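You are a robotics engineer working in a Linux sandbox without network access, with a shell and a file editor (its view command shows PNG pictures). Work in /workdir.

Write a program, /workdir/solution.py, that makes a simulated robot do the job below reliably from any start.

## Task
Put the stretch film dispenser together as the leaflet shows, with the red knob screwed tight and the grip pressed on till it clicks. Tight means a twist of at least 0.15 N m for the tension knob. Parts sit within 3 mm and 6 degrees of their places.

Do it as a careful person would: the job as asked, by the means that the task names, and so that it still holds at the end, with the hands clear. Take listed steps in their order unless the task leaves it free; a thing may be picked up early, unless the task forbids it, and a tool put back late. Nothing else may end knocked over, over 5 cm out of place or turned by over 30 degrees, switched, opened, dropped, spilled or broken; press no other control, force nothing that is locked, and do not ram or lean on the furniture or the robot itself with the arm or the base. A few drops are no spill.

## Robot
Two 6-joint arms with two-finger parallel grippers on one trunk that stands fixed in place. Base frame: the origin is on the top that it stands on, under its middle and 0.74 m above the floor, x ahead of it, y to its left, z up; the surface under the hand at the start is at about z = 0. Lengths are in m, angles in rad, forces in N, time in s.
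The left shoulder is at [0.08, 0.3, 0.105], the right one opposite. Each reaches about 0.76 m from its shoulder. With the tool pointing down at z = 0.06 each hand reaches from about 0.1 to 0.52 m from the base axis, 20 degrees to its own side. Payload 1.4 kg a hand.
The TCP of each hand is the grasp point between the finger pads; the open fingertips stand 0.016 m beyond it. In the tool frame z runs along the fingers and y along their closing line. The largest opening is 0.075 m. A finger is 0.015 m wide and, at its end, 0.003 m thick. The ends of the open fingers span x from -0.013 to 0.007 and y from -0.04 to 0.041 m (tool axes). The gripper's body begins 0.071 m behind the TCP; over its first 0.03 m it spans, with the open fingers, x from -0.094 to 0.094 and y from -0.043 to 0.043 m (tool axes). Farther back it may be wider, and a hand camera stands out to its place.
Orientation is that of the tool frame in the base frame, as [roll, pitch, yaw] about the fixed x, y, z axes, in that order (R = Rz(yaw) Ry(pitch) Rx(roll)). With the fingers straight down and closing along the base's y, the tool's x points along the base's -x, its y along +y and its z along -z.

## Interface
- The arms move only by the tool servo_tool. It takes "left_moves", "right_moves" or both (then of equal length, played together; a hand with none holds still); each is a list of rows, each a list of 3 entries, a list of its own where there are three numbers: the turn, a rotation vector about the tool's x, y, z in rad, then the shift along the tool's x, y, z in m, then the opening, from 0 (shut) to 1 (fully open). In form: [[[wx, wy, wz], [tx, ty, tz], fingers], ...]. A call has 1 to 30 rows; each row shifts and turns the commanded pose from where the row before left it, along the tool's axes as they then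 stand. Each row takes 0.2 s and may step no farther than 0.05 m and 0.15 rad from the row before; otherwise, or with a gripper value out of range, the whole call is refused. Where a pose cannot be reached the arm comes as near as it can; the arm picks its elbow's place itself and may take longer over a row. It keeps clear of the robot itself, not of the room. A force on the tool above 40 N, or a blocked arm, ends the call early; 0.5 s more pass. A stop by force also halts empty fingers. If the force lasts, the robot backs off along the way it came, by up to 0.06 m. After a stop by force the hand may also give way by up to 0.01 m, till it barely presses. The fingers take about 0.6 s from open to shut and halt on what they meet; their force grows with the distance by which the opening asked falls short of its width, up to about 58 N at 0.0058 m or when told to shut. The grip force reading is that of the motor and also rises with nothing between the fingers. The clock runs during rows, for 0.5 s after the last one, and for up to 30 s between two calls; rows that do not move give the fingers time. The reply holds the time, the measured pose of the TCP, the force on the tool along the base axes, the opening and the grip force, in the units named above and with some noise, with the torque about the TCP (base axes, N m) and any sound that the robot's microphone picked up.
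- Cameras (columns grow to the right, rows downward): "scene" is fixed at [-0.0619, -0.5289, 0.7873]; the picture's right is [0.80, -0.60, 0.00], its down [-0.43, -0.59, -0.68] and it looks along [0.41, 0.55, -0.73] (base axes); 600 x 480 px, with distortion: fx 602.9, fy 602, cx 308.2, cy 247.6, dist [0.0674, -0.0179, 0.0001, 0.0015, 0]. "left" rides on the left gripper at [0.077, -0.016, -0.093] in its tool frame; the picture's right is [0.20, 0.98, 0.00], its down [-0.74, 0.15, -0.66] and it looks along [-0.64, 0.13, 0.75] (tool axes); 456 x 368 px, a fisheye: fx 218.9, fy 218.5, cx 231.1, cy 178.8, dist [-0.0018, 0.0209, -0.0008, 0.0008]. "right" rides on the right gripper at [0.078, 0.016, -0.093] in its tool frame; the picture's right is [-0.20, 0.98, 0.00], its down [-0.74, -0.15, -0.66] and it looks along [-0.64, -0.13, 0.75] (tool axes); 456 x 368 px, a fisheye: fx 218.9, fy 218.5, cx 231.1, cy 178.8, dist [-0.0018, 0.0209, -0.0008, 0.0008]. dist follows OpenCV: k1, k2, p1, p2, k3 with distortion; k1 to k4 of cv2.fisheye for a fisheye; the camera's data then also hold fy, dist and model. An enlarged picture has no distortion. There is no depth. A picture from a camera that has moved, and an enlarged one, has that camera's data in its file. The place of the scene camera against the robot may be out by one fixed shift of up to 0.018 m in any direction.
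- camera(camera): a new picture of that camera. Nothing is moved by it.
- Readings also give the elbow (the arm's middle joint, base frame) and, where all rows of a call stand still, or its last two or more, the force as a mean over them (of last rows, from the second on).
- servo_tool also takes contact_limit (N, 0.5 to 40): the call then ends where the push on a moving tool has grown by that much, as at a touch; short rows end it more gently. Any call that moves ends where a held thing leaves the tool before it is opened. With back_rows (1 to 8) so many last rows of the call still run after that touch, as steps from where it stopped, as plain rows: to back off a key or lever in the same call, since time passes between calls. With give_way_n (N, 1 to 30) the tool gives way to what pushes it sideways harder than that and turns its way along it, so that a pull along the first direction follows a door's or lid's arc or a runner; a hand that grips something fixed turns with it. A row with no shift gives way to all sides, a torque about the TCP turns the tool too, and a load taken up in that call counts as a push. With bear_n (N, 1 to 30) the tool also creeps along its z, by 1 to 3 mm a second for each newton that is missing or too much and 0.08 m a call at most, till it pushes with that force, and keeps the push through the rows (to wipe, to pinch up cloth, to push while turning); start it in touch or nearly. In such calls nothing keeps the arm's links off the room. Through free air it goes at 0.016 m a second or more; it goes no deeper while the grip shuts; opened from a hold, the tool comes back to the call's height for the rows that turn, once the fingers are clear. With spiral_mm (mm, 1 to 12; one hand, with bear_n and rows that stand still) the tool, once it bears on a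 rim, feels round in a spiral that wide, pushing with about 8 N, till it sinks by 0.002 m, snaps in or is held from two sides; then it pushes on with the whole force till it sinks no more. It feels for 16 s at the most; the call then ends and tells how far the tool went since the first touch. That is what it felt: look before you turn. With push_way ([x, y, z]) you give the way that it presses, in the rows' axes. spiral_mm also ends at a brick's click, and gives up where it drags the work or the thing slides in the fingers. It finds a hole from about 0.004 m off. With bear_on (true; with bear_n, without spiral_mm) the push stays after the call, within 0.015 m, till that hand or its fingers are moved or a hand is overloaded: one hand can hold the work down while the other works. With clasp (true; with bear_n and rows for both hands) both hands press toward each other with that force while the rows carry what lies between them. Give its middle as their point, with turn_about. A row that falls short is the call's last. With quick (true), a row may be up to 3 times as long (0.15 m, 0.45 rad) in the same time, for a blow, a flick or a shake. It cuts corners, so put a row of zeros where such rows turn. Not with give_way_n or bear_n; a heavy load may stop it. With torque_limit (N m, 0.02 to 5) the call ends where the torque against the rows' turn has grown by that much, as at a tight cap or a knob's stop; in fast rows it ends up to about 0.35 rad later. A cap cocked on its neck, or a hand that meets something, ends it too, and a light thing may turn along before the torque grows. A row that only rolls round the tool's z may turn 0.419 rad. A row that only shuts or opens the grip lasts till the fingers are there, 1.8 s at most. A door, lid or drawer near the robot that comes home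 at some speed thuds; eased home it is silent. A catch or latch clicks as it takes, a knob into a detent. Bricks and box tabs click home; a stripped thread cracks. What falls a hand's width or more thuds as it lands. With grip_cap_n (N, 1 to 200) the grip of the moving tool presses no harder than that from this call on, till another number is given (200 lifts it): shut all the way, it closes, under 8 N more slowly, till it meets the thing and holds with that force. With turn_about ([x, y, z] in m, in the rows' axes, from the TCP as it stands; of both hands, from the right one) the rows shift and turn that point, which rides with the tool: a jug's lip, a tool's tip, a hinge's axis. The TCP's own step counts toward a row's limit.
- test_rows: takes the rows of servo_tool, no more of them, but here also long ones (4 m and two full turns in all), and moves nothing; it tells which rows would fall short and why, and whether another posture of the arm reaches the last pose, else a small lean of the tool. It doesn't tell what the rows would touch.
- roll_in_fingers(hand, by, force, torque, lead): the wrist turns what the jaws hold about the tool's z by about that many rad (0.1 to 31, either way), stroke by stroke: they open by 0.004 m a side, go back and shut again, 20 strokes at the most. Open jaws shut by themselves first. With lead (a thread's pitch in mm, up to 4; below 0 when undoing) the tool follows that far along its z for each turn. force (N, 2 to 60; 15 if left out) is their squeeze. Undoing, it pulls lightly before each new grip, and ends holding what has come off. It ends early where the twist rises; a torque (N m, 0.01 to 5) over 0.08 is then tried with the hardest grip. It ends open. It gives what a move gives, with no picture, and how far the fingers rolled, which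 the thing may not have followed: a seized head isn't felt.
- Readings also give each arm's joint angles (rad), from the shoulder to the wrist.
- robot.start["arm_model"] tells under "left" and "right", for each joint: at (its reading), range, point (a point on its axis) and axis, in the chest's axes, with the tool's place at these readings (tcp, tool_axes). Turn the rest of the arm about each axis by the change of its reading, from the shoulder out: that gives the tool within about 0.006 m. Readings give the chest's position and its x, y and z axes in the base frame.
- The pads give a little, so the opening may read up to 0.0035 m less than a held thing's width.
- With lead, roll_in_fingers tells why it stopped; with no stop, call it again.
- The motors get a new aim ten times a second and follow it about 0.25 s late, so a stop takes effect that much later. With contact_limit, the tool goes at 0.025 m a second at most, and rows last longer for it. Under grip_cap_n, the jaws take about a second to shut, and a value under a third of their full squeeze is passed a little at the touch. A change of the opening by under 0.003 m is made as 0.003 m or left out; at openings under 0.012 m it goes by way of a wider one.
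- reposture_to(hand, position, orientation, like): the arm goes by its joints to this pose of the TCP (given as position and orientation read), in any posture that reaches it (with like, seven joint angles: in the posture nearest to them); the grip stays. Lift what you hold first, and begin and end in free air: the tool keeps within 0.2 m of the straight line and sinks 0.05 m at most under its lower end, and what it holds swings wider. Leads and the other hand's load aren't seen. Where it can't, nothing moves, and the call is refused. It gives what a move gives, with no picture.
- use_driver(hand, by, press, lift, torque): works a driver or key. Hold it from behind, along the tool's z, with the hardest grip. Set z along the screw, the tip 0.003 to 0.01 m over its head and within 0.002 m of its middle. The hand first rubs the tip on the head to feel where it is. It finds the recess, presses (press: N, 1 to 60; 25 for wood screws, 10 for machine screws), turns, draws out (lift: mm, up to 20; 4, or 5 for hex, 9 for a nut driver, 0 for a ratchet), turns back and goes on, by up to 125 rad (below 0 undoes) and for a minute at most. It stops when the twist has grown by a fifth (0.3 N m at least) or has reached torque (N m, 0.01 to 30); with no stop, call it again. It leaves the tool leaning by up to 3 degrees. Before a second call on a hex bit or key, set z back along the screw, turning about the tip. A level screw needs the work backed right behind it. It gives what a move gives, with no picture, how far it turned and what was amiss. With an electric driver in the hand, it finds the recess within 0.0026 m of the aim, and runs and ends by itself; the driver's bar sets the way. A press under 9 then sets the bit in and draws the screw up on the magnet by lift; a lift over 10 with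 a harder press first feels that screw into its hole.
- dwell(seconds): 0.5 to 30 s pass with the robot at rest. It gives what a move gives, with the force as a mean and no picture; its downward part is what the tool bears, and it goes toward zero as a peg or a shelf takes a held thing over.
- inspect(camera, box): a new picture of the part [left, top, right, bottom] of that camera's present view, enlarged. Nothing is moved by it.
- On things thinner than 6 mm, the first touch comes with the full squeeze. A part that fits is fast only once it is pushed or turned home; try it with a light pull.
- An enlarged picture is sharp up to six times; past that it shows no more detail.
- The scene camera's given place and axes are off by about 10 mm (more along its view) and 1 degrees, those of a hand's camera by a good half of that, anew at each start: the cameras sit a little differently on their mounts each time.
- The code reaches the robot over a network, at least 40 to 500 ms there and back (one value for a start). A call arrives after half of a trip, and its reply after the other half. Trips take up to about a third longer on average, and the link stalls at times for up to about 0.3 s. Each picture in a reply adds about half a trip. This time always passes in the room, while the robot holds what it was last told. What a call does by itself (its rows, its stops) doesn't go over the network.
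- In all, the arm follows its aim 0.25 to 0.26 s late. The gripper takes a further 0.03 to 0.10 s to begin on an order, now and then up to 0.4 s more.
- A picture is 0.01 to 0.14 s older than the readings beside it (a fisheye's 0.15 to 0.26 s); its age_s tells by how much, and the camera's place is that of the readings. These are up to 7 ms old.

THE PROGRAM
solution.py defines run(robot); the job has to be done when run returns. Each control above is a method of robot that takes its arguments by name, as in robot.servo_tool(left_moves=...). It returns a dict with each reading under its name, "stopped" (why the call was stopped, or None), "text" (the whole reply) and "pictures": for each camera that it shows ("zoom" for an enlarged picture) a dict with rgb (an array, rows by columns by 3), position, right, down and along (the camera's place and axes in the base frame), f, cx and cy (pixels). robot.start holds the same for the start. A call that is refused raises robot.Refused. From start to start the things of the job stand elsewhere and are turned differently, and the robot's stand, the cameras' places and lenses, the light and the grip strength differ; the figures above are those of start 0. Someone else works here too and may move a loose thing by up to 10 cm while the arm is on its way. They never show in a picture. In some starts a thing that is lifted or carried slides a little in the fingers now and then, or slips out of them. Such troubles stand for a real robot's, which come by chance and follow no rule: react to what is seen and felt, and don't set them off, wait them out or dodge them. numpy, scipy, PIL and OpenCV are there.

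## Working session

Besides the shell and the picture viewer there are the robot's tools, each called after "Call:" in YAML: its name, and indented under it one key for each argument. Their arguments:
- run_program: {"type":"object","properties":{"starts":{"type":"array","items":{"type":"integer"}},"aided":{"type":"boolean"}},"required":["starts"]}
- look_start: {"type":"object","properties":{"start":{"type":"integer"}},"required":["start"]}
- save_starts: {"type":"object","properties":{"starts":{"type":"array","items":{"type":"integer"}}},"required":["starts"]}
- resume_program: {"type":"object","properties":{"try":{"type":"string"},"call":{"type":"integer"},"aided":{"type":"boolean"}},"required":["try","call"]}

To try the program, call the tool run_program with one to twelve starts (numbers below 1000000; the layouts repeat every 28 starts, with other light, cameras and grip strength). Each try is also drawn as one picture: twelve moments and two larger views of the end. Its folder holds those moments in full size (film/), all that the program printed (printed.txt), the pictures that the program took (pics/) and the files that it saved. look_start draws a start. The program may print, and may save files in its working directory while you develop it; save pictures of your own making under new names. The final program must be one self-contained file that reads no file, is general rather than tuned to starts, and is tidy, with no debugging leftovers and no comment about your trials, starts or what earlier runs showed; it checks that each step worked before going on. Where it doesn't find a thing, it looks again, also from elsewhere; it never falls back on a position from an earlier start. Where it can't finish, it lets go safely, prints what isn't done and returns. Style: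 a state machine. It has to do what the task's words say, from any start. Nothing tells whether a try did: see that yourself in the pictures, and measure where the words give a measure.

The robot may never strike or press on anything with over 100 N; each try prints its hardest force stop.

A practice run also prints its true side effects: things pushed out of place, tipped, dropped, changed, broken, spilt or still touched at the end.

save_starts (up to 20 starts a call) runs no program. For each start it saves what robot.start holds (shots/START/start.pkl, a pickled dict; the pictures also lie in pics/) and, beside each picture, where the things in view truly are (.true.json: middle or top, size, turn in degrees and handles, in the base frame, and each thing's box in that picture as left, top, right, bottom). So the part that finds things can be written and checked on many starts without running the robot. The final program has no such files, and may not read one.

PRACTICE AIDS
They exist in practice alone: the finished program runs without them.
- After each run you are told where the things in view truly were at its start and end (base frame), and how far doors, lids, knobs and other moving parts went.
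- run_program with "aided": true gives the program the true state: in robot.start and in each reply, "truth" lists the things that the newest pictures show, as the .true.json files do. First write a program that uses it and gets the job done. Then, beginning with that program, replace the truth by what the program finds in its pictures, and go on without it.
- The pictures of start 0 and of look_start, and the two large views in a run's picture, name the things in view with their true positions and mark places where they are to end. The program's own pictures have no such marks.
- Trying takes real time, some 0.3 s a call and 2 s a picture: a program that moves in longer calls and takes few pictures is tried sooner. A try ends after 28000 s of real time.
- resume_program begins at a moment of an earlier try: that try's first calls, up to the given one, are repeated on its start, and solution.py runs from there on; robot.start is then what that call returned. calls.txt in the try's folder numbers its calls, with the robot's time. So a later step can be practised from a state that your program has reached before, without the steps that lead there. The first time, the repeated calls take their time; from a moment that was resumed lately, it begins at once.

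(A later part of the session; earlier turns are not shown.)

```bash
cd /workdir && cat src/g_job.py
```

```text
# ---------------------------------------------------------------- the job

class Job:
    """A state machine: each state does one step, checks it and gives the next state."""

    def __init__(self, robot):
        self.robot, readings = robot, dict(robot.start)
        self.left, self.right = self.arms = [Arm(robot, readings, side) for side in ("left", "right")]
        self.room = Room()
        self.sights = []
        self.kind = self.arm = None

    def run(self):
        state = self.rise
        while state:
            state = state()

    # ---- looking

    def cover(self, arm, view, kind=None, T=None):
        """What may hide a thing at T, or else all that is known, as bodies in the camera's axes."""
        bodies = []
        for other, U in self.room.things().items():
            if other is FRAME and kind is not FRAME:
                bodies += bodies_of(frame_shape(self.room.fitted)[0 if T is None else 1:], U)
            elif other is not kind and other in self.room.loose:
                bodies += bodies_of(other.shape, U)
        if T is not None:
            eye = view.camera[:2, 3]
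            bodies = [b for b in bodies if norm(b.mean(axis=0)[:2] - eye) < norm(apply(T, kind.middle)[:2] - eye)]
        if arm.load not in (None, kind):
            bodies += bodies_of(arm.load.shape, view.tool @ arm.held)
        return view.fingers + [apply(inv(view.camera), b) for b in bodies]

    def see_frame(self, arm, T, rough=False):
        """Fit the frame, which stands near T; None if it is not seen well."""
        shape = frame_shape(self.room.fitted)
        view = arm.look(np.vstack(bodies_of(shape, T))[::5], 0.035 if rough else 0.008)
        if view is None:
            return None
        cover = self.cover(arm, view, FRAME, T)
        if rough:
            fits = [match(view, shape, U, U, [0.03] * 3 + [0.08, 0.08, 0.2], cover, 0.06, 0.25)
                    for U in (T, T @ pose(R=rot(Z * np.pi)))]
        else:
            fits = [match(view, shape, T, T, [0.005] * 3 + [0.012, 0.012, 0.02], cover, reach) for reach in (0.02, 0.05)]
        best = max(fits, key=lambda fit: fit.support)
        best.sight = (self.arms.index(arm), view.joints, inv(view.camera) @ best.pose)
        return best if best.support > 0.6 and best.points > 80 else None

    def see_loose(self, arm, kind, poses):
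        """Measure a loose part that rests near one of these poses and note where it is; tells whether it was there."""
        view = arm.look(apply(poses[0], kind.corners), 0.015)
        fit = view and match_resting(view, kind, poses, self.cover(arm, view, kind, poses[0]))
        if fit:
            self.room.loose[kind] = fit.pose
        return bool(fit)

    def see_load(self, arm):
        """Measure how the part sits in the fingers; tells whether it is there."""
        kind, tool = arm.load, arm.tool
        view = arm.look(apply(tool @ arm.held, kind.corners), 0.008)
        if view is None or abs(arm.width - kind.width) > 0.008:
            return False
        fits = [match(view, kind.shape, view.tool @ arm.held, view.tool @ pose(TIP), [0.008, 0.002, 0.008, 0.015, 0.12, 0.015],
                      view.fingers, reach) for reach in (0.025, 0.08)]
        best = max(fits, key=lambda fit: fit.support)
        if best.support > 0.5:
            arm.held = inv(view.tool) @ best.pose
        return best.support > 0.5 or stands_out(view, kind.tone, bodies_of(kind.shape, inv(arm.mount) @ arm.held), view.fingers)

    def see_from_side(self, arm, T):
        """The pose in the frame of the part that an arm holds near T, as the other arm's camera sees it."""
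        kind, watcher = arm.load, self.other(arm)
        frame = self.see_frame(watcher, self.room.frame)
        view = frame and watcher.look(apply(frame.pose @ T, kind.corners), 0.012)
        if not view:
            return None
        expected = frame.pose @ T
        cover = view.fingers + bodies_of(finger_shape(arm.width), inv(view.camera) @ expected @ inv(arm.held))
        fit = max((match(view, kind.shape, expected, expected, [0.003] * 3 + [0.05, 0.05, 0.02], cover, reach)
                   for reach in (0.015, 0.04)), key=lambda fit: fit.support)
        return inv(frame.pose) @ fit.pose if fit.support > 0.6 and fit.points > 30 else None

    def see_fitted(self, arm, kind):
        """How far above its seat a part is; None if it is not seen on the frame."""
        frame = self.see_frame(arm, self.room.frame)
        seat = frame and frame.pose @ seat_of(kind)
        view = frame and arm.look(apply(seat, kind.corners), 0.02)
        if not view:
            return None
        cover = self.cover(arm, view, kind, seat)
        shape = [("steel", body) for _, body in (kind.shape[-1:] if kind is ORANGE_PLUG else kind.shape)]
        fit = max((match(view, shape, raised(seat, up), raised(seat, up), [0.0007, 0.0007, 0.003, 0.01, 0.01, 0.01], cover, 0.012)
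                   for up in np.arange(0, 0.021, 0.003)), key=lambda fit: fit.support)
        return (inv(seat) @ fit.pose)[2, 3] + 1e-9 if fit.support > 0.55 else None

    def scan(self, arm, kinds):
        """Look for parts in a wide picture from where the hand is."""
        view = arm.look()
        for kind in kinds:
            self.room.loose.pop(kind, None)
        for kind in kinds:
            any(self.see_loose(arm, kind, poses) for poses in sightings(view, kind, self.cover(arm, view)))

    def lookouts(self, attempt):
        """Take the hands in turn to places that overlook the board; each attempt has other places."""
        reach, yaws = ((0.26, (10, -35)), (0.32, (-55, -12, 30)), (0.22, (45, -5, -50)))[attempt % 3]
        for arm in self.arms:
            for yaw in np.array(yaws) * DEG * arm.outward:
                place = pose(arm.base * [1, 1, 0] + reach * level(yaw), tool_axes(yaw, 15 * DEG))
                self.use(arm)
                self.room.travel(arm, self.room.aloft(arm, place, 0.235), rest=1)
                yield arm

    # ---- moving

    def park(self, arm):
        yaw = arm.outward * 25 * DEG
        home = pose(arm.base * [1, 1, 0] + 0.24 * level(yaw) + Z * 0.26, tool_axes(yaw, 28 * DEG))
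        if norm(arm.tool[:3, 3] - home[:3, 3]) > 0.04:
            self.room.travel(arm, home, rest=1)

    def use(self, arm):
        """Take the other arm out of this one's way."""
        other = self.other(arm)
        if other.tool[1, 3] * other.outward < 0.3:
            self.park(other)
        self.arm = arm

    def other(self, arm):
        return self.left if arm is self.right else self.right

    def watch(self, arm, target):
        """Bring the other arm's camera to where it sees a point from the side of this arm's own camera."""
        watcher = self.other(arm)
        hand = apply(arm.tool, np.vstack([HAND_POINTS, finger_points(FULL_OPENING)]))
        own = unit(target - (arm.tool @ arm.mount)[:3, 3])
        watcher.opening, best = FULL_OPENING, (0, None)
        for T in self.room.vantages(watcher, target, (0.26, 0.31), (32, 42), 28, 0.025):
            sight = target - (T @ watcher.mount)[:3, 3]
            apart = norm(apply(T, np.vstack([HAND_POINTS, TIP]))[:, None] - hand).min()
            merit = min(abs(np.cross(own, unit(sight))[2]), 0.75) - norm(sight) + min(watcher.slack(T), 0.4) / 4
            if apart > 0.06 and merit > best[0]:
                best = (merit, T)
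        if best[1] is not None:
            self.room.travel(watcher, best[1], rest=1)
        return best[1] is not None

    def sight_in(self, arm, watched):
        """Measure the held part against the frame; each camera is trusted across its line of sight."""
        if not self.see_load(arm):
            raise Setback(f"the {arm.load.name} is not in the hand")
        fit = self.see_frame(arm, self.room.frame)
        if fit:
            self.room.frame = fit.pose
        to_frame = inv(self.room.frame)
        own = to_frame @ arm.tool @ arm.held
        side = self.see_from_side(arm, own) if watched else None
        if side is not None:
            lines = [unit(own[:3, 3] - (to_frame @ a.tool @ a.mount)[:3, 3]) for a in (arm, self.other(arm))]
            along = [np.outer(line, line) for line in lines]
            shift = [np.eye(3) - 0.97 * A for A in along]
            turn = [A + 0.1 * np.eye(3) for A in along]
            move = np.linalg.solve(sum(shift), shift[1] @ (side[:3, 3] - own[:3, 3]))
            lean = np.linalg.solve(sum(turn), turn[1] @ rotvec(swing(own[:3, 2], side[:3, 2])))
            arm.held = inv(to_frame @ arm.tool) @ pose(own[:3, 3] + move, rot(lean) @ own[:3, :3])

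    def hover(self, kind, grasp, T, above):
        """The grasp, raised till the fingertips are this far above the part."""
        return raised(grasp, apply(T, kind.corners)[:, 2].max() + above - apply(grasp, TIP)[2])

    def grasps(self, arm, kind):
        """Free ways to grip a loose part, best first, as (its pose, its pose in the hand)."""
        room, T, options, found = self.room, self.room.loose[kind], [], []
        bearing = arm.bearing(T[:3, 3])
        if lies(T):
            point = apply(T, Z * kind.tip)
            for yaw in (heading(T[:3, 2]), heading(-T[:3, 2])):
                for tilt in np.array([0, -10, 10, -20, 20, -30, 32, 44]) * DEG:
                    R = tool_axes(yaw, tilt)
                    tip = point + R[:, 2] * (point[2] - BOARD - 0.004 - 0.006 * abs(tilt)) / np.cos(tilt)
                    options.append((T, pose(tip - R @ TIP, R), abs(tilt) / DEG / 10))
        else:
            for spin in np.arange(0, 360, 60 if kind is KNOB else 12) * DEG:
                spun = T @ pose(R=rot(Z * spin))
                turn = abs(wrap(heading(spun[:3, 0]) - bearing)) / DEG
                for extra in [0, -4, 6, 12] + [-12] * (arm is self.right) if turn < 85 else []:
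                    R = tool_axes(0, kind.tilt + extra * DEG)
                    options.append((spun, spun @ pose(Z * kind.tip - R @ TIP, R), turn / 25 + abs(extra) / 6))
        for spun, grasp, awkward in options:
            clear = min(room.clearance(arm, U, kind.opening, [kind]) for U in (grasp, self.hover(kind, grasp, T, 0.05)))
            if clear > 0.003:
                found.append((min(clear, 0.016) * 1000 - awkward, spun, inv(grasp) @ spun))
        return [option[1:] for option in sorted(found, key=lambda option: -option[0])]

    def plan_placing(self, arm, kind, held, poses, skip=()):
        """The best spin about the vertical for these poses of a held part; None if there is none."""
        best = (-np.inf, None)
        for spin in np.arange(0, 360, 8) * DEG:
            tools = [turn_about(T[:3, 3], rot(Z * spin)) @ T @ inv(held) for T in poses]
            slack = min(arm.slack(T) for T in tools)
            if slack > 0.1:
                turn = abs(wrap(heading(np.cross(tools[0][:3, 1], Z)) - arm.bearing(tools[0][:3, 3])))
                clear = min(self.room.clearance(arm, T, kind.opening, skip) for T in tools)
                merit = min(clear, 0.025) * 1000 - turn / DEG / 10 + min(slack, 0.25) * 20
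                if clear > 0.003 and merit > best[0]:
                    best = (merit, pose(R=rot(Z * spin)))
        return best[1]

    def plan_fitting(self, arm, kind, held):
        """The spin with which a part so held can go over its rod; None if there is none."""
        heights = (kind.rod_top + 0.03, max(kind.seat, kind.rod_top - 0.05))
        return self.plan_placing(arm, kind, held, [self.room.frame @ seat_of(kind, h) for h in heights], self.room.fitted)

    def plan(self, kind):
        """The arm and grasp for a loose part: one with which it can be fitted, or else any."""
        fitter = self.right if kind is GRIP else self.left
        for T, held in self.grasps(fitter, kind)[:12]:
            if self.plan_fitting(fitter, kind, held) is not None:
                return fitter, T, held, True
        for arm in (self.right, self.left):
            for T, held in self.grasps(arm, kind):
                return arm, T, held, False
        raise Setback(f"the {kind.name} cannot be gripped where it is")

    # ---- states

    def rise(self):
        for arm in self.arms:
            start = arm.tool
            for height, lean in ((0.17, 13), (0.24, 24)):
                arm.line(pose([start[0, 3], start[1, 3], height], tool_axes(0, lean * DEG)))
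        for arm in self.arms:
            self.park(arm)
            if not fit_fingers(arm):
                raise Setback("fingers")
        return self.find_frame

    def find_frame(self):
        for attempt in range(3):
            for arm in self.lookouts(attempt):
                view = arm.look()
                for T, in sightings(view, FRAME, view.fingers):
                    fit = self.see_frame(arm, T, rough=True)
                    if fit:
                        self.sights = [fit.sight]
                        self.room.frame, _ = calibrate(self.arms, self.sights, fit.pose)
                        self.room.floor = BOARD + ROLL.height
                        return self.learn_arms
        raise Setback("the frame was not found")

    def learn_arms(self):
        """Look at the frame from many sides, to learn how the arms truly stand."""
        room = self.room
        for k, arm in enumerate(self.arms):
            self.use(arm)
            poses = room.vantages(arm, apply(room.frame, Z * 0.05), (0.22, 0.27, 0.33), (10, 20, 30, 42), 17, 0.045)
            been = [joints for j, joints, _ in self.sights if j == k]
            while poses and sum(sight[0] == k for sight in self.sights) < 6:
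                novelty = [min([norm(arm.joints(T) - q) for q in been], default=0) for T in poses]
                room.travel(arm, poses.pop(int(np.argmax(novelty))), rest=1)
                been.append(arm.joints(arm.tool))
                fit = self.see_frame(arm, room.frame, rough=True)
                if fit and fit.pose[:3, 0] @ room.frame[:3, 0] > 0.9:
                    self.sights.append(fit.sight)
                    room.frame, _ = calibrate(self.arms, self.sights, room.frame)
        return self.survey

    def missing(self):
        return [kind for kind in (ROLL, KNOB, COLLAR, ORANGE_PLUG, DISC, GRIP, BLACK_PLUG) if kind not in self.room.things()]

    def survey(self):
        for attempt in range(3):
            for arm in self.lookouts(attempt):
                self.scan(arm, self.missing())
                if not self.missing():
                    self.room.floor = BOARD
                    return self.choose
        raise Setback("not found: " + ", ".join(kind.name for kind in self.missing()))

    def choose(self):
        self.kind = next((kind for kind in PARTS if kind not in self.room.fitted), None)
        return self.pick if self.kind else self.finish

    def pick(self):
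        kind, room = self.kind, self.room
        arm, T, held, direct = self.plan(kind)
        self.use(arm)
        arm.opening = kind.opening
        room.travel(arm, self.hover(kind, T @ inv(held), T, 0.05), rest=1)
        for above in (0.008, None):
            if not self.see_loose(arm, kind, [T]) or norm(room.loose[kind][:3, 3] - T[:3, 3]) > 0.012:
                self.scan(arm, [kind])
                return self.choose if kind in room.loose else self.survey
            T = room.loose[kind]
            grasp = T @ inv(held)
            if above:
                arm.line(self.hover(kind, grasp, T, above), 0.012, rest=1)
        arm.line(raised(grasp, 0.003), 0.008)
        arm.settle(grasp, 0.0008, 3)
        arm.held = inv(arm.tool) @ T
        arm.shut(kind, kind.squeeze)
        del room.loose[kind]
        arm.line(raised(arm.tool, 0.035), 0.008, rest=1)
        if not self.see_load(arm):
            raise Setback(f"the {kind.name} is not in the hand")
        return self.thread if direct else self.relay

    def relay(self):
        """Set the part down where the left arm reaches it."""
        arm, kind, room = self.arm, self.kind, self.room
        spots = [room.frame[:3, 3] + [x, y, 0] for x in np.arange(-0.06, 0.1, 0.03) for y in np.arange(-0.26, -0.1, 0.03)]
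        spots.sort(key=lambda p: 0.1 * norm(p - self.left.base) - min(room.gap(p[None] + Z * 0.005), 0.085))
        for spot in spots:
            spin = self.plan_placing(arm, kind, arm.held, [pose(spot), pose(spot + Z * 0.04)])
            if spin is not None:
                break
        else:
            raise Setback("no room")
        room.travel(arm, pose(spot + Z * 0.035) @ spin @ inv(arm.held), rest=1)
        if not self.see_load(arm):
            raise Setback(f"the {kind.name} is not in the hand")
        arm.line(pose(spot + Z * 0.008) @ spin @ inv(arm.held), 0.008)
        arm.line(pose(spot - Z * 0.002) @ spin @ inv(arm.held), 0.004, contact_limit=6)
        room.loose[kind] = arm.tool @ arm.held
        arm.open(kind.opening)
        arm.line(self.hover(kind, arm.tool, room.loose[kind], 0.04), 0.012)
        return self.choose

    def thread(self):
        """Lower the part over its rod as far as the hand can follow it."""
        arm, kind, room = self.arm, self.kind, self.room
        top, spin = kind.rod_top, self.plan_fitting(arm, kind, arm.held)
        if spin is None:
            return self.relay

        def tool_at(height):
            return room.frame @ seat_of(kind, height) @ spin @ inv(arm.held)

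        room.travel(arm, tool_at(top + 0.03))
        arm.line(tool_at(top + 0.016), 0.007, rest=1)
        self.sight_in(arm, self.watch(arm, apply(room.frame, [kind.rod_x, 0, top + 0.015])))
        for height in (0.011, 0.007, 0.003, -0.001, -0.005):
            arm.line(tool_at(top + height), 0.003)
        if kind is KNOB:
            self.knob = room.frame @ seat_of(kind, top - 0.005) @ spin
            return self.screw
        end = top - 0.02
        while end > kind.seat and room.clearance(arm, tool_at(end - 0.002), kind.opening, room.fitted) > 0.007:
            end -= 0.002
        for height in np.linspace(top - 0.005, max(end, kind.seat), 2 + int((top - end) / 0.03))[1:]:
            arm.line(tool_at(height), 0.005, contact_limit=10)
        arm.open(kind.opening)
        room.fitted.append(kind)
        if kind is GRIP:
            arm.line(pose(-0.06 * unit(arm.tool[:3, 2] * [1, 1, 0]) + Z * 0.02) @ arm.tool, 0.012, rest=1)
        else:
            arm.line(raised(arm.tool, BOARD + top + 0.025 - apply(arm.tool, TIP)[2]), 0.015, rest=1)
        self.see_fitted(self.other(arm), kind)
        return self.press if kind is GRIP else self.choose

    def press(self):
        """Take the rubber grip by its top and push it down till it clicks."""
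        room, arm = self.room, self.left
        self.use(arm)
        R = tool_axes(0, 14 * DEG)
        held = inv(pose(Z * 0.085 - R @ TIP, R))
        seat = room.frame @ seat_of(GRIP, GRIP.seat + 0.008)
        spin = self.plan_placing(arm, GRIP, held, [seat, raised(seat, 0.05)], [GRIP])
        grasp = seat @ spin @ inv(held)
        arm.opening = GRIP.opening
        room.travel(arm, raised(grasp, 0.05), rest=1)
        self.see_fitted(arm, GRIP)
        arm.line(grasp, 0.008)
        arm.settle(grasp, 0.001, 2)
        arm.held = held
        arm.shut(GRIP, 50)
        for force in (8, 15, 22, 30):
            arm.play([arm.row()] * 10, bear_n=force)
            self.see_load(arm)
        arm.line(raised(arm.tool, 0.005))
        arm.open(GRIP.opening)
        arm.line(raised(arm.tool, 0.05), rest=1)
        self.see_fitted(arm, GRIP)
        return self.choose

    def see_knob(self, arm, T):
        """The pose of the knob, which sits on the spindle near T; None if it is not seen."""
        view = arm.look(apply(T, KNOB.corners), 0.008)
        shape = [("steel", body) for _, body in KNOB.shape]
        fit = max((match(view, shape, U, U, [0.002, 0.002, 0.003, 0.015, 0.015, 0.15], view.fingers, reach)
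                   for U in (T @ pose(R=rot(Z * turn * DEG)) for turn in (0, -20, 20)) for reach in (0.015, 0.035)),
                  key=lambda fit: fit.support)
        return fit.pose if fit.support > 0.55 else None

    def screw(self):
        """Turn the knob clockwise, stroke by stroke, till it is tight."""
        arm, room, knob = self.left, self.room, self.knob
        self.use(arm)
        held = arm.held

        def tool_at(angle, up=0.0):
            return pose(knob[:3, 3] + Z * up, rot(Z * angle) @ knob[:3, :3]) @ inv(held)

        def angle_now():
            return heading((inv(knob) @ arm.tool @ held)[:3, 0])

        def sweep(goal, up=0.0, **limits):
            start = angle_now()
            steps = np.linspace(0, 1, int(abs(goal - start) / 0.13) + 2)[1:]
            return arm.follow([tool_at(start + (goal - start) * t, up * t) for t in steps], **limits)

        def tighten():
            """Go on in small steps while the twist grows; tells whether it got to be tight."""
            for step in range(14):
                if angle_now() < last - 4 * DEG:
                    break
                sweep(angle_now() - 3 * DEG, rest=2)
                if arm.read("ft_torque")[2] > 0.5:
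                    return True
                if step > 3 and arm.read("ft_torque")[2] < 0.15:
                    break
            return False

        arm.line(tool_at(0, -0.003), 0.003)
        arm.line(tool_at(0, -0.006), 0.003)
        knob = pose([*knob[:2, 3], (arm.tool @ held)[2, 3]], knob[:3, :3])
        angles = np.arange(-130, 131, 2) * DEG
        free = angles[[arm.slack(tool_at(a)) > 0.07 for a in angles]]
        span = (120 if np.ptp(free) > 123 * DEG else 60) * DEG
        last = (free.max() + free.min() - span) / 2
        for stroke in range(60):
            if (not sweep(last, -0.0005, torque_limit=0.3) or arm.read("ft_torque")[2] > 0.25) and tighten():
                break
            turned = angle_now()
            arm.open(0.056)
            sweep(last + span, rest=1)
            seen = self.see_knob(arm, pose(knob[:3, 3], rot(Z * turned) @ knob[:3, :3]))
            if seen is not None:
                turned, knob = heading((inv(knob) @ seen)[:3, 0]), pose(seen[:3, 3], knob[:3, :3])
            sweep(last + span + 5 * DEG - (last + span + 5 * DEG - turned) % (60 * DEG))
            arm.shut(KNOB, 40)
        arm.open(0.056)
        self.see_knob(arm, arm.tool @ held)
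        arm.line(raised(arm.tool, 0.035))
        room.fitted.append(KNOB)
        return self.choose

    def finish(self):
        for arm in self.arms:
            self.park(arm)


def run(robot):
    Job(robot).run()
```

```bash
cd /workdir && cat hooks.py dev.py build.py lg.sh ov.py ed.py tr.py extra.py; ls src
```

```text
# ======== dev hooks
import pickle, time, traceback, inspect as _insp
np.set_printoptions(precision=1, suppress=True, linewidth=170)
LOG = open('log.txt', 'w'); DUMP = []; N = [0]; TRUTH = {}
def log(*a): print(*a, file=LOG, flush=True)
def mm(v): return np.round(np.asarray(v) * 1e3, 1)
def tilt_of(T): return np.round(np.degrees([T[0, 2], T[1, 2]]), 1)
class Rec:
    def __init__(s, robot):
        s._r = robot; s.start = robot.start; s.Refused = robot.Refused
        for t in robot.start.get('truth', []): TRUTH[t['name']] = t
    def __getattr__(s, n):
        def f(**kw):
            r = getattr(s._r, n)(**kw); N[0] += 1
            for t in r.get('truth', []): TRUTH[t['name']] = t
            if n == 'servo_tool':
                for side in ('left', 'right'):
                    if side + '_moves' in kw:
                        rows = kw[side + '_moves']
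                        extra = [l for l in r['text'].split('\n') if not l.startswith(('left', 'right', 'clock', 'chest'))]
                        who = [fr.function for fr in _insp.stack()[1:7] if fr.function not in ('play', 'follow', 'run', 'w', 'f')][:2]
                        log(f" #{N[0]} {r['clock']}s {side[0]} {'<'.join(who)} n{len(rows)}", {k: v for k, v in kw.items() if 'moves' not in k} or '', mm(r[side + '_position']), 'F', r[side + '_wrist_force'], 'Tz', r[side + '_ft_torque'][2], 'w', r[side + '_grip_width'], r[side + '_grasp_force'], r['stopped'] or '', extra or '')
            DUMP.append(dict(n=N[0], call=n, kw=kw, r={k: v for k, v in r.items() if k not in ('truth',)}))
            return r
        return f
def overlay(view, local, T, cover, name):
    im = np.ascontiguousarray(view.rgb[:, :, ::-1]).copy()
    hid = view.mask(cover, 2 + int(0.006 * view.f[0]))
    for tone, P, uv, n in outline(view, local, T, hid):
        off, cl = find_edges(view, tone, uv, n, 3)
        for p, o, c in zip(uv, off, cl): cv2.circle(im, tuple((p * 4).astype(int)), 4, (0, 255, 0) if abs(o) < 1.5 and c > .3 else (0, 0, 255), -1, cv2.LINE_AA, 2)
    cv2.putText(im, name, (3, 14), 0, 0.5, (0, 255, 255), 1)
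    return im
FITS = []; LAST = [None]
_Fi = Fit.__init__
def Fi(self, views, shape, expected, leeway, cover=(), start=None, reach=0.02):
    _Fi(self, views, shape, expected, leeway, cover, start, reach); FITS.append((self, views[0], shape, cover))
Fit.__init__ = Fi
def seen(owner, name, describe):
    old = owner[name] if isinstance(owner, dict) else getattr(owner, name)
    def w(*a, **k):
        del FITS[:]; out = old(*a, **k); good = out is not None and out is not False; LAST[0] = out
        if FITS:
            f, v, sh, cov = max(FITS, key=lambda q: q[0].support)
            tag = f'{N[0]:03d}_{name}'
            cv2.imwrite(tag + '.jpg', overlay(v, sh, f.T, cov, f'{tag} {f.support:.2f} {"ok" if good else "NO"}'))
            log(f'{tag}', 'ok' if good else 'NO', f'{f.support:.2f} n{f.points}', {str(t): round(float(s), 2) for t, s in f.shares.items()} if len(f.shares) > 1 else '', *describe(f, *a)); del FITS[:]
        else: log(name, 'no view')
        return out
    if isinstance(owner, dict): owner[name] = w
    else: setattr(owner, name, w)
def vs_truth(kind, T):
    t = TRUTH.get(kind.name)
    return ('err', mm(apply(T, kind.middle if kind is not FRAME else Z * 0.078) - t['centre']), 'ttilt', t['tilt']) if t else ()
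seen(globals(), 'fit_fingers', lambda f, arm: (arm.side, mm(untwist(inv(arm.given_mount) @ arm.mount)[:3]), np.degrees(untwist(inv(arm.given_mount) @ arm.mount)[3:])))
seen(Job, 'see_frame', lambda f, job, arm, T, *a: (arm.side, 'shift at tip', mm(apply(f.pose, [SPINDLE_X, 0, SPINDLE_TOP]) - apply(T, [SPINDLE_X, 0, SPINDLE_TOP])), 'tilt', tilt_of(f.pose), *vs_truth(FRAME, f.pose)))
seen(Job, 'see_loose', lambda f, job, arm, kind, T: (arm.side, kind.name, mm(f.pose[:3, 3]), 'shift', mm(f.pose[:3, 3] - T[0][:3, 3]), 'up', round(f.pose[2,2],1), 'tilt', tilt_of(f.pose), *vs_truth(kind, f.pose)))
seen(Job, 'see_load', lambda f, job, arm: (arm.side, arm.load.name, 'held', mm(arm.held[:3, 3]), 'axis', np.degrees(np.arcsin(arm.held[:2, 2])), *vs_truth(arm.load, f.pose)))
seen(Job, 'see_from_side', lambda f, job, arm, T: ('own', mm(T[:3, 3]), tilt_of(T), *(('side', mm(LAST[0][:3, 3]), tilt_of(LAST[0])) if LAST[0] is not None else ())))
seen(Job, 'see_fitted', lambda f, job, arm, kind: (kind.name, LAST[0] and mm(LAST[0]), TRUTH.get(kind.name, {}).get('centre'), TRUTH.get(kind.name, {}).get('tilt')))
seen(Job, 'see_knob', lambda f, job, arm, T: (mm(apply(inv(job.room.frame), f.pose[:3, 3])), tilt_of(f.pose), 'dyaw', round(np.degrees(heading((inv(T) @ f.pose)[:3, 0]))), *[TRUTH[KNOB.name][q] for q in ('centre', 'yaw', 'tilt')], 'frame', *[TRUTH[FRAME.name][q] for q in ('centre', 'yaw', 'tilt')]))
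_si = Job.sight_in
def si(self, arm, *a):
    out = _si(self, arm, *a); T = inv(self.room.frame) @ arm.tool @ arm.held; t, f = TRUTH.get(arm.load.name), TRUTH.get(FRAME.name)
    log('   fused', mm(T[:3, 3]), tilt_of(T), 'middle', mm(apply(T, arm.load.middle)), *(('truly', mm(np.array(t['centre']) - f['centre'] + Z * 0.078), t['tilt']) if t else ())); return out
Job.sight_in = si
_cal = calibrate
def calibrate(arms, sights, frame):
    out = _cal(arms, sights, frame); log('calib', mm(out[0][:3, 3]), round(np.degrees(heading(out[0][:3, 0])), 1), out[1], *[np.degrees(a.offsets) for a in arms]); return out
_line = Arm.line
def line(self, goal, *a, **k):
    out = _line(self, goal, *a, **k); T = self.tool; log('      miss', mm(T[:3, 3] - goal[:3, 3]), np.degrees(rotvec(T @ inv(goal))), *(('foot', mm(apply(inv(JOB[0].room.frame) @ T, self.held[:3, 3]))) if self.load and JOB[0].room.frame is not None else ())); return out
Arm.line = line
def state_hook(name):
    old = getattr(Job, name)
    def w(self):
        log(f'== {name}', getattr(self.kind, 'name', ''), getattr(self.arm, 'side', ''), f'call {N[0]} cpu {time.process_time():.0f}'); snapshot(self, name); return old(self)
    w.__name__ = name
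    setattr(Job, name, w)
def snapshot(job, name):
    k = lambda x: None if x is None else x.name
    pickle.dump(dict(state=name, n=N[0], kind=k(job.kind), arm=getattr(job.arm, 'side', None), start={q: v for q, v in job.robot.start.items() if q != 'truth'} if N[0] == 0 else None,
        arms=[{**{q: v for q, v in vars(a).items() if q not in ('robot', 'readings', 'load', 'chain', 'lens')}, 'load': k(a.load)} for a in job.arms],
        room={**vars(job.room), 'loose': {q.name: v for q, v in job.room.loose.items()}, 'fitted': [q.name for q in job.room.fitted]},
        job={q: v for q, v in vars(job).items() if isinstance(v, (int, float, bool, str, np.ndarray))}), SNAP); SNAP.flush()
SNAP = open('snap.pkl', 'wb'); JOB = []
for _n in STATES:
    if hasattr(Job, _n): state_hook(_n)
def run(robot):
    robot = Rec(robot)
    try:
        if RESUME:
            import base64, zlib
            first, S = pickle.loads(zlib.decompress(base64.b64decode(RESUME))); now = robot.start; robot.start = first
            job = Job(robot); JOB.append(job); K = {q.name: q for q in PARTS}; K[None] = None; N[0] = S['n']
            job.left.readings.update(now)
            for a, d in zip(job.arms, S['arms']): vars(a).update(d); a.load = K[d['load']]
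            vars(job.room).update(S['room']); job.room.loose = {K[q]: v for q, v in S['room']['loose'].items()}; job.room.fitted = [K[q] for q in S['room']['fitted']]
            vars(job).update(S['job']); job.kind = K[S['kind']]; job.arm = S['arm'] and getattr(job, S['arm']); job.rise = getattr(job, S['state'])
        else:
            job = Job(robot); JOB.append(job)
        job.run()
    except Exception:
        log(traceback.format_exc()); print(traceback.format_exc()[-400:])
    log('END calls', N[0], 'cpu', time.process_time())
    pickle.dump(DUMP, open('dump.pkl', 'wb'))
import pickle,glob,time
from build import core,snaps
exec(core)
np.set_printoptions(precision=1,suppress=True,linewidth=170)
from mont import mont
def load(run,n=None,first=None):
    S=snaps(run); D=pickle.load(open(glob.glob(f'runs/{run}*')[0]+'/dump.pkl','rb'))
    class R: start=(snaps(first) if first else S)[0]['start']
    job=Job(R); s=[q for q in S if n is None or q['n']<=n][-1]; K={q.name:q for q in PARTS}; K[None]=None
    for a,d in zip(job.arms,s['arms']): vars(a).update(d); a.load=K[d['load']]
    vars(job.room).update(s['room']); job.room.loose={K[q]:v for q,v in s['room']['loose'].items()}; job.room.fitted=[K[q] for q in s['room']['fitted']]
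    vars(job).update(s['job']); job.kind=K[s['kind']]; job.arm=s['arm'] and getattr(job,s['arm'])
    for d in D:
        if (n is None or d['n']<=n) and 'left_position' in d['r']: job.left.readings.update(d['r'])
    return job,{d['n']:d for d in D}
def view_of(job,D,n):
    d=D[n]; arm=getattr(job,d['kw']['camera'])
    class Rb:
        camera=inspect=staticmethod(lambda **k:{'pictures':{arm.side:list(d['r']['pictures'].values())[0]}})
    old=arm.robot; arm.robot=Rb; v=arm.look(); arm.robot=old; return arm,v
def overlay(view,shape,T,cover=(),name=''):
    im=np.ascontiguousarray(view.rgb[:,:,::-1]).copy(); hid=view.mask(cover,2+int(0.006*view.f[0]))
    for tone,P,uv,n in outline(view,shape,inv(view.camera)@T,hid):
        off,cl=find_edges(view,tone,uv,n,3)
        for p,o,c in zip(uv,off,cl): cv2.circle(im,tuple((p*4).astype(int)),3,(0,255,0) if abs(o)<1.5 and c>.3 else (0,0,255),-1,cv2.LINE_AA,2)
    cv2.putText(im,name,(3,14),0,0.5,(0,255,255),1); return im
"""build.py [final] | build.py resume RUN CALL : concatenates src into solution.py"""
import glob,sys,pickle,zlib,base64,re
core=''.join(open(f).read() for f in sorted(glob.glob('src/*.py')))
def snaps(run):
    f=open(glob.glob(f'runs/{run}*')[0]+'/snap.pkl','rb'); out=[]
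    while True:
        try: out.append(pickle.load(f))
        except EOFError: return out
if __name__=='__main__':
    if sys.argv[1:2]==['final']: open('solution.py','w').write(core); sys.exit()
    res=None
    if sys.argv[1:2]==['resume']:
        S=snaps(sys.argv[2]); first=(snaps(sys.argv[4]) if len(sys.argv)>4 else S)[0]['start']
        first['pictures']={k:{**v,'rgb':v['rgb']*0} for k,v in first['pictures'].items()}
        s=[q for q in S if q['n']==int(sys.argv[3])][-1]; s['start']=None
        res=base64.b64encode(zlib.compress(pickle.dumps((first,s)))).decode(); print('resume in',s['state'])
    states=re.findall(r'    def (\w+)\(self\):',core[core.index('# ---- states'):]); states=[s for s in states if s!='missing']
    extra=open('extra.py').read() if glob.glob('extra.py') else ''
    open('solution.py','w').write(core+'\n'+extra+f'\nRESUME={res!r}\nSTATES={states!r}\n'+open('hooks.py').read())
#!/bin/bash
# lg.sh RUN [from-pattern] [mode: s short / f full]
d=$(ls -d runs/$1* | head -1)
sed -n "/${2:-== rise}/,\$p" $d/log.txt | if [ "$3" = f ]; then cut -c1-250; else grep -v "^      miss\|^calib" | grep -v "^ #" | cut -c1-200; grep "^ #" $d/log.txt | grep "leant\|heard\|stopped\|reach" | cut -c1-330; fi
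import sys,glob
from mont import mont
run=glob.glob(f'runs/{sys.argv[1]}*')[0]
fs=[f for n in sys.argv[4:] for f in sorted(glob.glob(f'{run}/{int(n):03d}_*.jpg'))]
import cv2
mont([cv2.imread(f) for f in fs],'v/a.png',int(sys.argv[2]),float(sys.argv[3]))
def sub(f,a,b,n=1):
    f='src/'+f if not f.startswith(('src','hooks','extra')) else f
    s=open(f).read(); assert a in s,(f,a); open(f,'w').write(s.replace(a,b,n))
def between(f,a,b,new):
    f='src/'+f if not f.startswith(('src','hooks','extra')) else f
    s=open(f).read(); i=s.index(a); j=s.index(b,i+1) if b else len(s); open(f,'w').write(s[:i]+new+s[j:])
import json,glob,sys
def truth(s):
    T={}
    for f in glob.glob(f'shots/{s}/pics/*.true.json'):
        for t in json.load(open(f))['things']: T[t['name']]=t
    return T
if __name__=='__main__':
  for n in ['dispenser frame','brake disc','black core plug','stretch film roll','orange core plug','thrust collar','tension knob','rubber grip','grey work board','leaflet']:
    print(n)
    for s in range(20):
        t=truth(s).get(n)
        print('  ',s,None if t is None else (t['centre'],t['size'],t['yaw'],t['tilt']))
STROKES=50
a_geom.py
b_things.py
c_vision.py
d_arm.py
e_room.py
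f_sight.py
g_job.py
```

```bash
cd /workdir && ./lg.sh 012 "== screw" | head -120 | cut -c1-190; grep -c . runs/012_start4/log.txt
```

```text
== screw tension knob left call 293 cpu 1
300_see_knob ok 0.85 n181  [ 38.9  -0.5 148.4] [-0.   0.2] dyaw 0 [0.367, 0.115, 0.173] -179.0 0 frame [0.325, 0.115, 0.09] -180.0 0
306_see_knob ok 0.85 n197  [ 39.1  -0.5 148. ] [-0.1  0.3] dyaw -1 [0.367, 0.115, 0.172] 59.0 0 frame [0.325, 0.115, 0.09] -180.0 0
312_see_knob ok 0.88 n198  [ 38.9  -0.8 147.5] [-0.1  0.2] dyaw 0 [0.367, 0.115, 0.172] -59.0 0 frame [0.325, 0.115, 0.09] 180.0 0
318_see_knob ok 0.87 n200  [ 39.2  -0.8 147.2] [-0.1  0.2] dyaw 1 [0.367, 0.115, 0.171] -178.0 0 frame [0.325, 0.115, 0.09] 180.0 0
324_see_knob ok 0.89 n198  [ 39.   -0.5 146.5] [-0.1  0.2] dyaw 0 [0.367, 0.115, 0.171] 62.0 0 frame [0.325, 0.115, 0.09] 180.0 0
330_see_knob ok 0.86 n197  [ 39.   -0.6 146.2] [-0.1  0.2] dyaw 0 [0.367, 0.115, 0.171] -59.0 0 frame [0.325, 0.115, 0.09] 180.0 0
336_see_knob ok 0.87 n197  [ 39.   -0.6 145.8] [0.  0.2] dyaw 1 [0.367, 0.115, 0.17] -178.0 0 frame [0.325, 0.115, 0.09] -180.0 0
342_see_knob ok 0.87 n194  [ 39.   -0.3 145.4] [-0.1  0.3] dyaw -1 [0.367, 0.115, 0.17] 61.0 0 frame [0.325, 0.115, 0.09] -180.0 0
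348_see_knob ok 0.87 n197  [ 38.9  -0.4 145.2] [-0.   0.3] dyaw 0 [0.367, 0.115, 0.169] -59.0 0 frame [0.325, 0.115, 0.09] 180.0 0
354_see_knob ok 0.86 n193  [ 38.9  -0.6 144.6] [0.  0.2] dyaw 0 [0.367, 0.115, 0.169] -179.0 0 frame [0.325, 0.115, 0.09] 180.0 0
360_see_knob ok 0.89 n202  [ 39.1  -0.4 144.1] [-0.1  0.2] dyaw 0 [0.367, 0.115, 0.169] 61.0 0 frame [0.325, 0.115, 0.09] 180.0 0
366_see_knob ok 0.87 n198  [ 38.8  -0.7 143.7] [-0.1  0.1] dyaw 0 [0.367, 0.115, 0.168] -59.0 0 frame [0.325, 0.115, 0.09] 180.0 0
372_see_knob ok 0.89 n199  [ 38.9  -0.6 143.3] [-0.1  0.2] dyaw 0 [0.367, 0.115, 0.168] -179.0 0 frame [0.325, 0.115, 0.09] -180.0 0
378_see_knob ok 0.87 n198  [ 38.9  -0.5 142.7] [-0.1  0.1] dyaw 0 [0.367, 0.115, 0.167] 61.0 0 frame [0.325, 0.115, 0.09] 180.0 0
384_see_knob ok 0.89 n202  [ 38.8  -0.4 142.2] [-0.1  0.1] dyaw 0 [0.367, 0.115, 0.167] -59.0 0 frame [0.325, 0.115, 0.09] 180.0 0
390_see_knob ok 0.88 n197  [ 38.9  -0.5 141.9] [-0.1  0.1] dyaw 0 [0.367, 0.115, 0.166] -179.0 0 frame [0.325, 0.115, 0.09] 180.0 0
396_see_knob ok 0.89 n202  [ 39.   -0.7 141.6] [-0.1  0.1] dyaw 0 [0.367, 0.115, 0.166] 61.0 0 frame [0.325, 0.115, 0.09] 180.0 0
402_see_knob ok 0.89 n200  [ 38.7  -0.9 141.3] [-0.1  0.1] dyaw -1 [0.367, 0.115, 0.166] -59.0 0 frame [0.325, 0.115, 0.09] 180.0 0
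414_see_knob ok 0.85 n193  [ 39.2  -0.6 140.7] [-0.2  0. ] dyaw 12 [0.367, 0.115, 0.165] -158.0 0 frame [0.325, 0.115, 0.09] 180.0 0
425_see_knob ok 0.86 n179  [ 38.8  -0.8 140.8] [0.1 0.2] dyaw 18 [0.367, 0.115, 0.165] -158.0 0 frame [0.325, 0.115, 0.09] 180.0 0
437_see_knob ok 0.81 n188  [ 39.1  -0.8 140.9] [-0.1  0. ] dyaw 17 [0.367, 0.115, 0.165] -161.0 0 frame [0.325, 0.115, 0.09] 180.0 0
448_see_knob ok 0.76 n171  [ 39.1  -0.6 141. ] [-0.3 -0. ] dyaw 17 [0.367, 0.114, 0.165] -160.0 0 frame [0.325, 0.115, 0.09] 180.0 0
459_see_knob ok 0.81 n182  [ 39.2  -1.3 140.9] [-0.1 -0.2] dyaw 17 [0.367, 0.114, 0.165] -159.0 0 frame [0.325, 0.115, 0.09] 180.0 0
470_see_knob ok 0.86 n196  [ 39.2  -1.  140.7] [-0.  -0.2] dyaw 16 [0.367, 0.114, 0.165] -159.0 0 frame [0.325, 0.115, 0.09] 180.0 0
482_see_knob ok 0.89 n192  [ 39.1  -0.5 141.1] [ 0.2 -0. ] dyaw 18 [0.367, 0.114, 0.165] -162.0 0 frame [0.325, 0.115, 0.09] 180.0 0
493_see_knob ok 0.80 n179  [ 39.3  -0.8 140.9] [-0.2 -0. ] dyaw 17 [0.367, 0.114, 0.165] -160.0 0 frame [0.325, 0.115, 0.09] 180.0 0
504_see_knob ok 0.90 n188  [ 38.8  -0.8 141.1] [0.2 0. ] dyaw 17 [0.367, 0.114, 0.165] -161.0 0 frame [0.325, 0.115, 0.09] 180.0 0
515_see_knob ok 0.80 n170  [ 39.4  -0.8 140.8] [-0.2  0.1] dyaw 17 [0.367, 0.114, 0.165] -159.0 0 frame [0.325, 0.115, 0.09] 180.0 0
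528_see_knob ok 0.87 n195  [ 39.   -0.5 141. ] [ 0.  -0.1] dyaw 17 [0.367, 0.114, 0.165] -165.0 0 frame [0.325, 0.115, 0.09] 179.0 0
539_see_knob ok 0.86 n193  [ 39.   -1.2 141.2] [ 0.1 -0. ] dyaw 18 [0.367, 0.114, 0.165] -163.0 0 frame [0.325, 0.115, 0.09] 179.0 0
550_see_knob ok 0.90 n193  [ 38.7  -1.3 140.9] [ 0.2 -0.1] dyaw 18 [0.367, 0.114, 0.165] -161.0 0 frame [0.325, 0.115, 0.09] 179.0 0
561_see_knob ok 0.86 n175  [ 38.8  -1.1 141. ] [0.2 0. ] dyaw 18 [0.367, 0.114, 0.165] -159.0 0 frame [0.325, 0.115, 0.09] 179.0 0
573_see_knob ok 0.75 n170  [ 39.3  -0.7 140.8] [-0.1 -0.3] dyaw 13 [0.367, 0.114, 0.165] -162.0 0 frame [0.325, 0.115, 0.09] 179.0 0
584_see_knob ok 0.77 n174  [ 39.6  -0.6 140.6] [-0.2 -0.1] dyaw 18 [0.367, 0.114, 0.165] -161.0 0 frame [0.325, 0.115, 0.09] 179.0 0
595_see_knob ok 0.79 n181  [ 39.   -0.9 140.8] [-0.  0.] dyaw 18 [0.367, 0.114, 0.165] -159.0 0 frame [0.325, 0.115, 0.09] 179.0 0
607_see_knob ok 0.88 n200  [ 39.4  -0.4 140.5] [-0.  -0.2] dyaw 17 [0.367, 0.114, 0.165] -162.0 0 frame [0.325, 0.115, 0.09] 179.0 0
618_see_knob ok 0.79 n178  [ 39.7  -1.  140.9] [-0.1 -0. ] dyaw 19 [0.367, 0.114, 0.165] -160.0 0 frame [0.325, 0.115, 0.09] 179.0 0
630_see_knob ok 0.84 n170  [ 39.3  -0.8 140.8] [-0.  -0.1] dyaw 17 [0.367, 0.114, 0.165] -162.0 0 frame [0.325, 0.115, 0.09] 179.0 0
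641_see_knob ok 0.81 n178  [ 39.5  -0.8 140.7] [-0.1 -0.2] dyaw 18 [0.367, 0.114, 0.165] -159.0 0 frame [0.325, 0.115, 0.09] 179.0 0
652_see_knob ok 0.84 n172  [ 39.2  -0.5 141.1] [0.2 0.1] dyaw 18 [0.367, 0.114, 0.165] -159.0 0 frame [0.325, 0.115, 0.09] 179.0 0
664_see_knob ok 0.86 n195  [ 39.4  -0.4 140.9] [ 0.  -0.3] dyaw 17 [0.367, 0.114, 0.165] -162.0 0 frame [0.325, 0.115, 0.09] 179.0 0
672_see_knob ok 0.90 n203  [ 39.9  -0.7 141.3] [-0.   0.2] dyaw 1 [0.367, 0.114, 0.165] -168.0 0 frame [0.325, 0.115, 0.09] 179.0 0
== choose tension knob left call 673 cpu 39
== pick rubber grip left call 673 cpu 39
676_see_loose ok 1.00 n203  right rubber grip [ 267.4 -295.9   21.6] shift [-11.5  11.4  -7.2] up -0.0 tilt [55.1 15.7] err [11.3 -0.8 -7.9] ttilt 91
678_see_loose NO 0.11 n11  right rubber grip [ 204.1 -460.1   30.6] shift [-69.1  86.8   0.3] up -0.0 tilt [ 30.5 -48.5] err [ -75.6 -226.7    0.2] ttilt 91
679_see_loose ok 0.98 n188  right rubber grip [ 267.7 -295.9   22.9] shift [-97.  -39.9  -7.4] up -0.0 tilt [55.1 15.7] err [11.6 -0.8 -7.3] ttilt 91
== choose rubber grip right call 679 cpu 40
== pick rubber grip right call 679 cpu 40
681_see_loose ok 0.99 n194  right rubber grip [ 268.  -295.5   22.9] shift [ 0.3  0.4 -0. ] up -0.0 tilt [55.1 15.7] err [11.9 -0.3 -7.1] ttilt 91
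683_see_loose ok 1.00 n194  right rubber grip [ 267.9 -295.9   23.6] shift [-0.1 -0.4  0.7] up -0.0 tilt [55.1 15.7] err [11.8 -0.8 -6.5] ttilt 91
690_see_load ok 0.57 n91  right rubber grip held [60.8  3.   6.9] axis [-88.1  -0.6] err [11.5  1.1 -5.3] ttilt 92
== thread rubber grip right call 690 cpu 41
695_see_load ok 0.90 n132  right rubber grip held [58.9 -3.4 25.9] axis [-86.9  -0.2] err [24.4 19.4  6.4] ttilt 1
696_see_frame ok 0.61 n234 {'orange': 0.09, 'steel': 0.66, 'brass': 0.43, 'green': 0.93, 'red': 0.06} right shift at tip [ 3.5 -3.2  1. ] tilt [-0.5 -0.4] err [17.2  6.1  0.4] ttilt 0
697_see_frame ok 0.81 n386 {'steel': 0.93, 'brass': 1.0, 'green': 0.77, 'blue': 0.76, 'dark': 0.65, 'red': 0.67, 'orange': 0.97, 'brown': 0.86} left shift at tip [-4.9 -1.1 -0.5] tilt [ 0.2 
698_see_from_side NO 0.11 n22  own [-47.   12.8 122.8] [0.4 1.8]
   fused [-47.   12.8 122.8] [0.4 1.8] middle [-46.7  14.5 177.8] truly [-54.   3. 172.] 1
708_see_frame NO 0.55 n272 {'brass': 1.0, 'green': 0.8, 'blue': 0.7, 'dark': 0.14, 'red': 0.71, 'orange': 0.97, 'brown': 0.14} left shift at tip [-2.2 -0.8 -1. ] tilt [ 0.4 -0.4] err [13.8  
see_fitted no view
== press rubber grip right call 708 cpu 44
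712_see_frame NO 0.50 n185 {'brass': 0.94, 'green': 0.78, 'blue': 0.54, 'dark': 0.17, 'red': 0.29, 'orange': 0.97} left shift at tip [-4.7 -1.5 -1.3] tilt [0.1 0.2] err [11.6  2.  -0.5] ttil
see_fitted no view
see_load no view
see_load no view
see_load no view
see_load no view
727_see_frame NO 0.48 n160 {'brass': 1.0, 'green': 0.87, 'blue': 0.52, 'dark': 0.13, 'red': 0.44, 'orange': 0.92} left shift at tip [-5.4 -0.4 -0.7] tilt [-0.2  0.3] err [10.4  3.  -0.1] tti
see_fitted no view
== choose rubber grip left call 727 cpu 46
== finish  left call 727 cpu 46
END calls 728 cpu 45.759472992
 #405 747.0s l sweep<screw n17 {'torque_limit': 0.3} [365.8 120.7 172.9] F [0.0, -1.5, 0.2] Tz -0.03 w 0.042 33.0 stopped in row 15 (left hand): the torque grew by the amount asked; the comm
 #417 765.5s l sweep<screw n12 {'torque_limit': 0.3} [361.3 115.7 172. ] F [0.0, 0.4, -0.8] Tz -0.12 w 0.042 35.5 stopped in row 2 (left hand): the torque grew by the amount asked; the comma
 #428 782.3s l sweep<screw n12 {'torque_limit': 0.3} [361.8 115.6 172.1] F [-1.1, 0.9, 0.2] Tz -0.16 w 0.0421 35.7 stopped in row 2 (left hand): the torque grew by the amount asked; the comm
 #440 799.5s l sweep<screw n11 {'torque_limit': 0.3} [361.7 115.7 171.8] F [-0.7, 1.4, -0.4] Tz -0.08 w 0.042 34.2 stopped in row 2 (left hand): the torque grew by the amount asked; the comm
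 #451 816.6s l sweep<screw n11 {'torque_limit': 0.3} [361.9 115.9 172.2] F [-0.7, 2.0, -0.3] Tz -0.09 w 0.042 35.0 stopped in row 2 (left hand): the torque grew by the amount asked; the comm
 #462 834.0s l sweep<screw n11 {'torque_limit': 0.3} [362.3 116.  172.3] F [-1.2, 0.8, 0.0] Tz -0.08 w 0.042 33.5 stopped in row 2 (left hand): the torque grew by the amount asked; the comma
 #473 851.3s l sweep<screw n11 {'torque_limit': 0.3} [361.3 116.2 171.3] F [-3.1, 1.4, 0.3] Tz -0.18 w 0.0421 34.0 stopped in row 2 (left hand): the torque grew by the amount asked; the comm
 #485 869.5s l sweep<screw n11 {'torque_limit': 0.3} [361.5 115.1 172.1] F [1.7, 0.7, 0.9] Tz -0.3 w 0.042 35.6 stopped in row 2 (left hand): the torque grew by the amount asked; the command
 #496 885.4s l sweep<screw n11 {'torque_limit': 0.3} [361.6 116.4 171.8] F [-1.2, 0.3, -1.1] Tz -0.13 w 0.042 34.1 stopped in row 2 (left hand): the torque grew by the amount asked; the comm
 #507 902.1s l sweep<screw n11 {'torque_limit': 0.3} [361.5 115.7 171.8] F [-1.0, 0.5, 0.9] Tz -0.07 w 0.042 34.3 stopped in row 2 (left hand): the torque grew by the amount asked; the comma
 #518 918.9s l sweep<screw n11 {'torque_limit': 0.3} [362.5 115.9 171.5] F [-1.4, 1.1, -0.8] Tz -0.09 w 0.0421 38.2 stopped in row 2 (left hand): the torque grew by the amount asked; the com
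 #531 938.1s l sweep<screw n11 {'torque_limit': 0.3} [360.8 116.4 171.7] F [-0.5, 2.5, 0.2] Tz -0.13 w 0.0421 33.7 stopped in row 2 (left hand): the torque grew by the amount asked; the comm
 #542 955.0s l sweep<screw n11 {'torque_limit': 0.3} [362.2 115.7 172. ] F [-0.4, 1.2, -0.6] Tz -0.12 w 0.042 34.7 stopped in row 2 (left hand): the torque grew by the amount asked; the comm
 #553 972.0s l sweep<screw n11 {'torque_limit': 0.3} [361.5 115.8 172.3] F [-2.0, 0.1, 0.2] Tz -0.12 w 0.042 33.2 stopped in row 2 (left hand): the torque grew by the amount asked; the comma
 #564 988.5s l sweep<screw n12 {'torque_limit': 0.3} [361.3 115.1 172.1] F [-1.4, 2.3, -0.2] Tz -0.15 w 0.0421 35.8 stopped in row 2 (left hand): the torque grew by the amount asked; the com
 #576 1006.5s l sweep<screw n11 {'torque_limit': 0.3} [362.7 115.1 171.1] F [-0.2, 2.3, -0.4] Tz -0.08 w 0.042 32.9 stopped in row 2 (left hand): the torque grew by the amount asked; the com
 #587 1022.9s l sweep<screw n11 {'torque_limit': 0.3} [361.  115.6 171.7] F [-0.4, 1.8, -0.8] Tz -0.11 w 0.042 33.9 stopped in row 2 (left hand): the torque grew by the amount asked; the com
 #598 1039.8s l sweep<screw n11 {'torque_limit': 0.3} [361.8 115.6 171.6] F [-1.0, 0.7, -0.2] Tz -0.09 w 0.0421 36.0 stopped in row 2 (left hand): the torque grew by the amount asked; the co
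 #610 1057.3s l sweep<screw n11 {'torque_limit': 0.3} [360.8 115.5 172. ] F [-0.9, 2.9, -0.1] Tz -0.28 w 0.0419 34.4 stopped in row 2 (left hand): the torque grew by the amount asked; the co
 #621 1073.8s l sweep<screw n11 {'torque_limit': 0.3} [362.4 115.6 171.8] F [-0.7, 0.8, -0.3] Tz -0.06 w 0.042 35.1 stopped in row 2 (left hand): the torque grew by the amount asked; the com
 #633 1090.9s l sweep<screw n11 {'torque_limit': 0.3} [361.4 115.3 172.2] F [-0.9, 2.5, -0.5] Tz -0.2 w 0.0419 35.4 stopped in row 2 (left hand): the torque grew by the amount asked; the com
 #644 1107.8s l sweep<screw n11 {'torque_limit': 0.3} [361.3 115.3 171.9] F [-3.8, 2.7, -0.2] Tz -0.28 w 0.042 33.8 stopped in row 2 (left hand): the torque grew by the amount asked; the com
 #655 1124.7s l sweep<screw n12 {'torque_limit': 0.3} [361.3 115.9 172.3] F [0.5, -0.4, -0.3] Tz -0.09 w 0.0421 33.2 stopped in row 2 (left hand): the torque grew by the amount asked; the co
 #667 1142.8s l sweep<screw n11 {'torque_limit': 0.3} [363.9 116.4 171.6] F [-0.9, 1.3, -0.1] Tz -0.23 w 0.042 35.7 stopped in row 2 (left hand): the torque grew by the amount asked; the com
 #705 1204.9s r line<line n11 {'contact_limit': 10} [268.5  98.8 178.1] F [-0.2, -0.1, 0.6] Tz 0.01 w 0.0247 21.7 stopped in row 11 (right hand): the arm was blocked; the commanded pose is n
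 #707 1208.1s r line<line n7  [250.6  68.1 182.3] F [0.7, 0.1, -3.3] Tz 0.05 w 0.0537 0.0 stopped in row 4 (right hand): the held thing left the tool; the commanded pose is now the measured 
470
```

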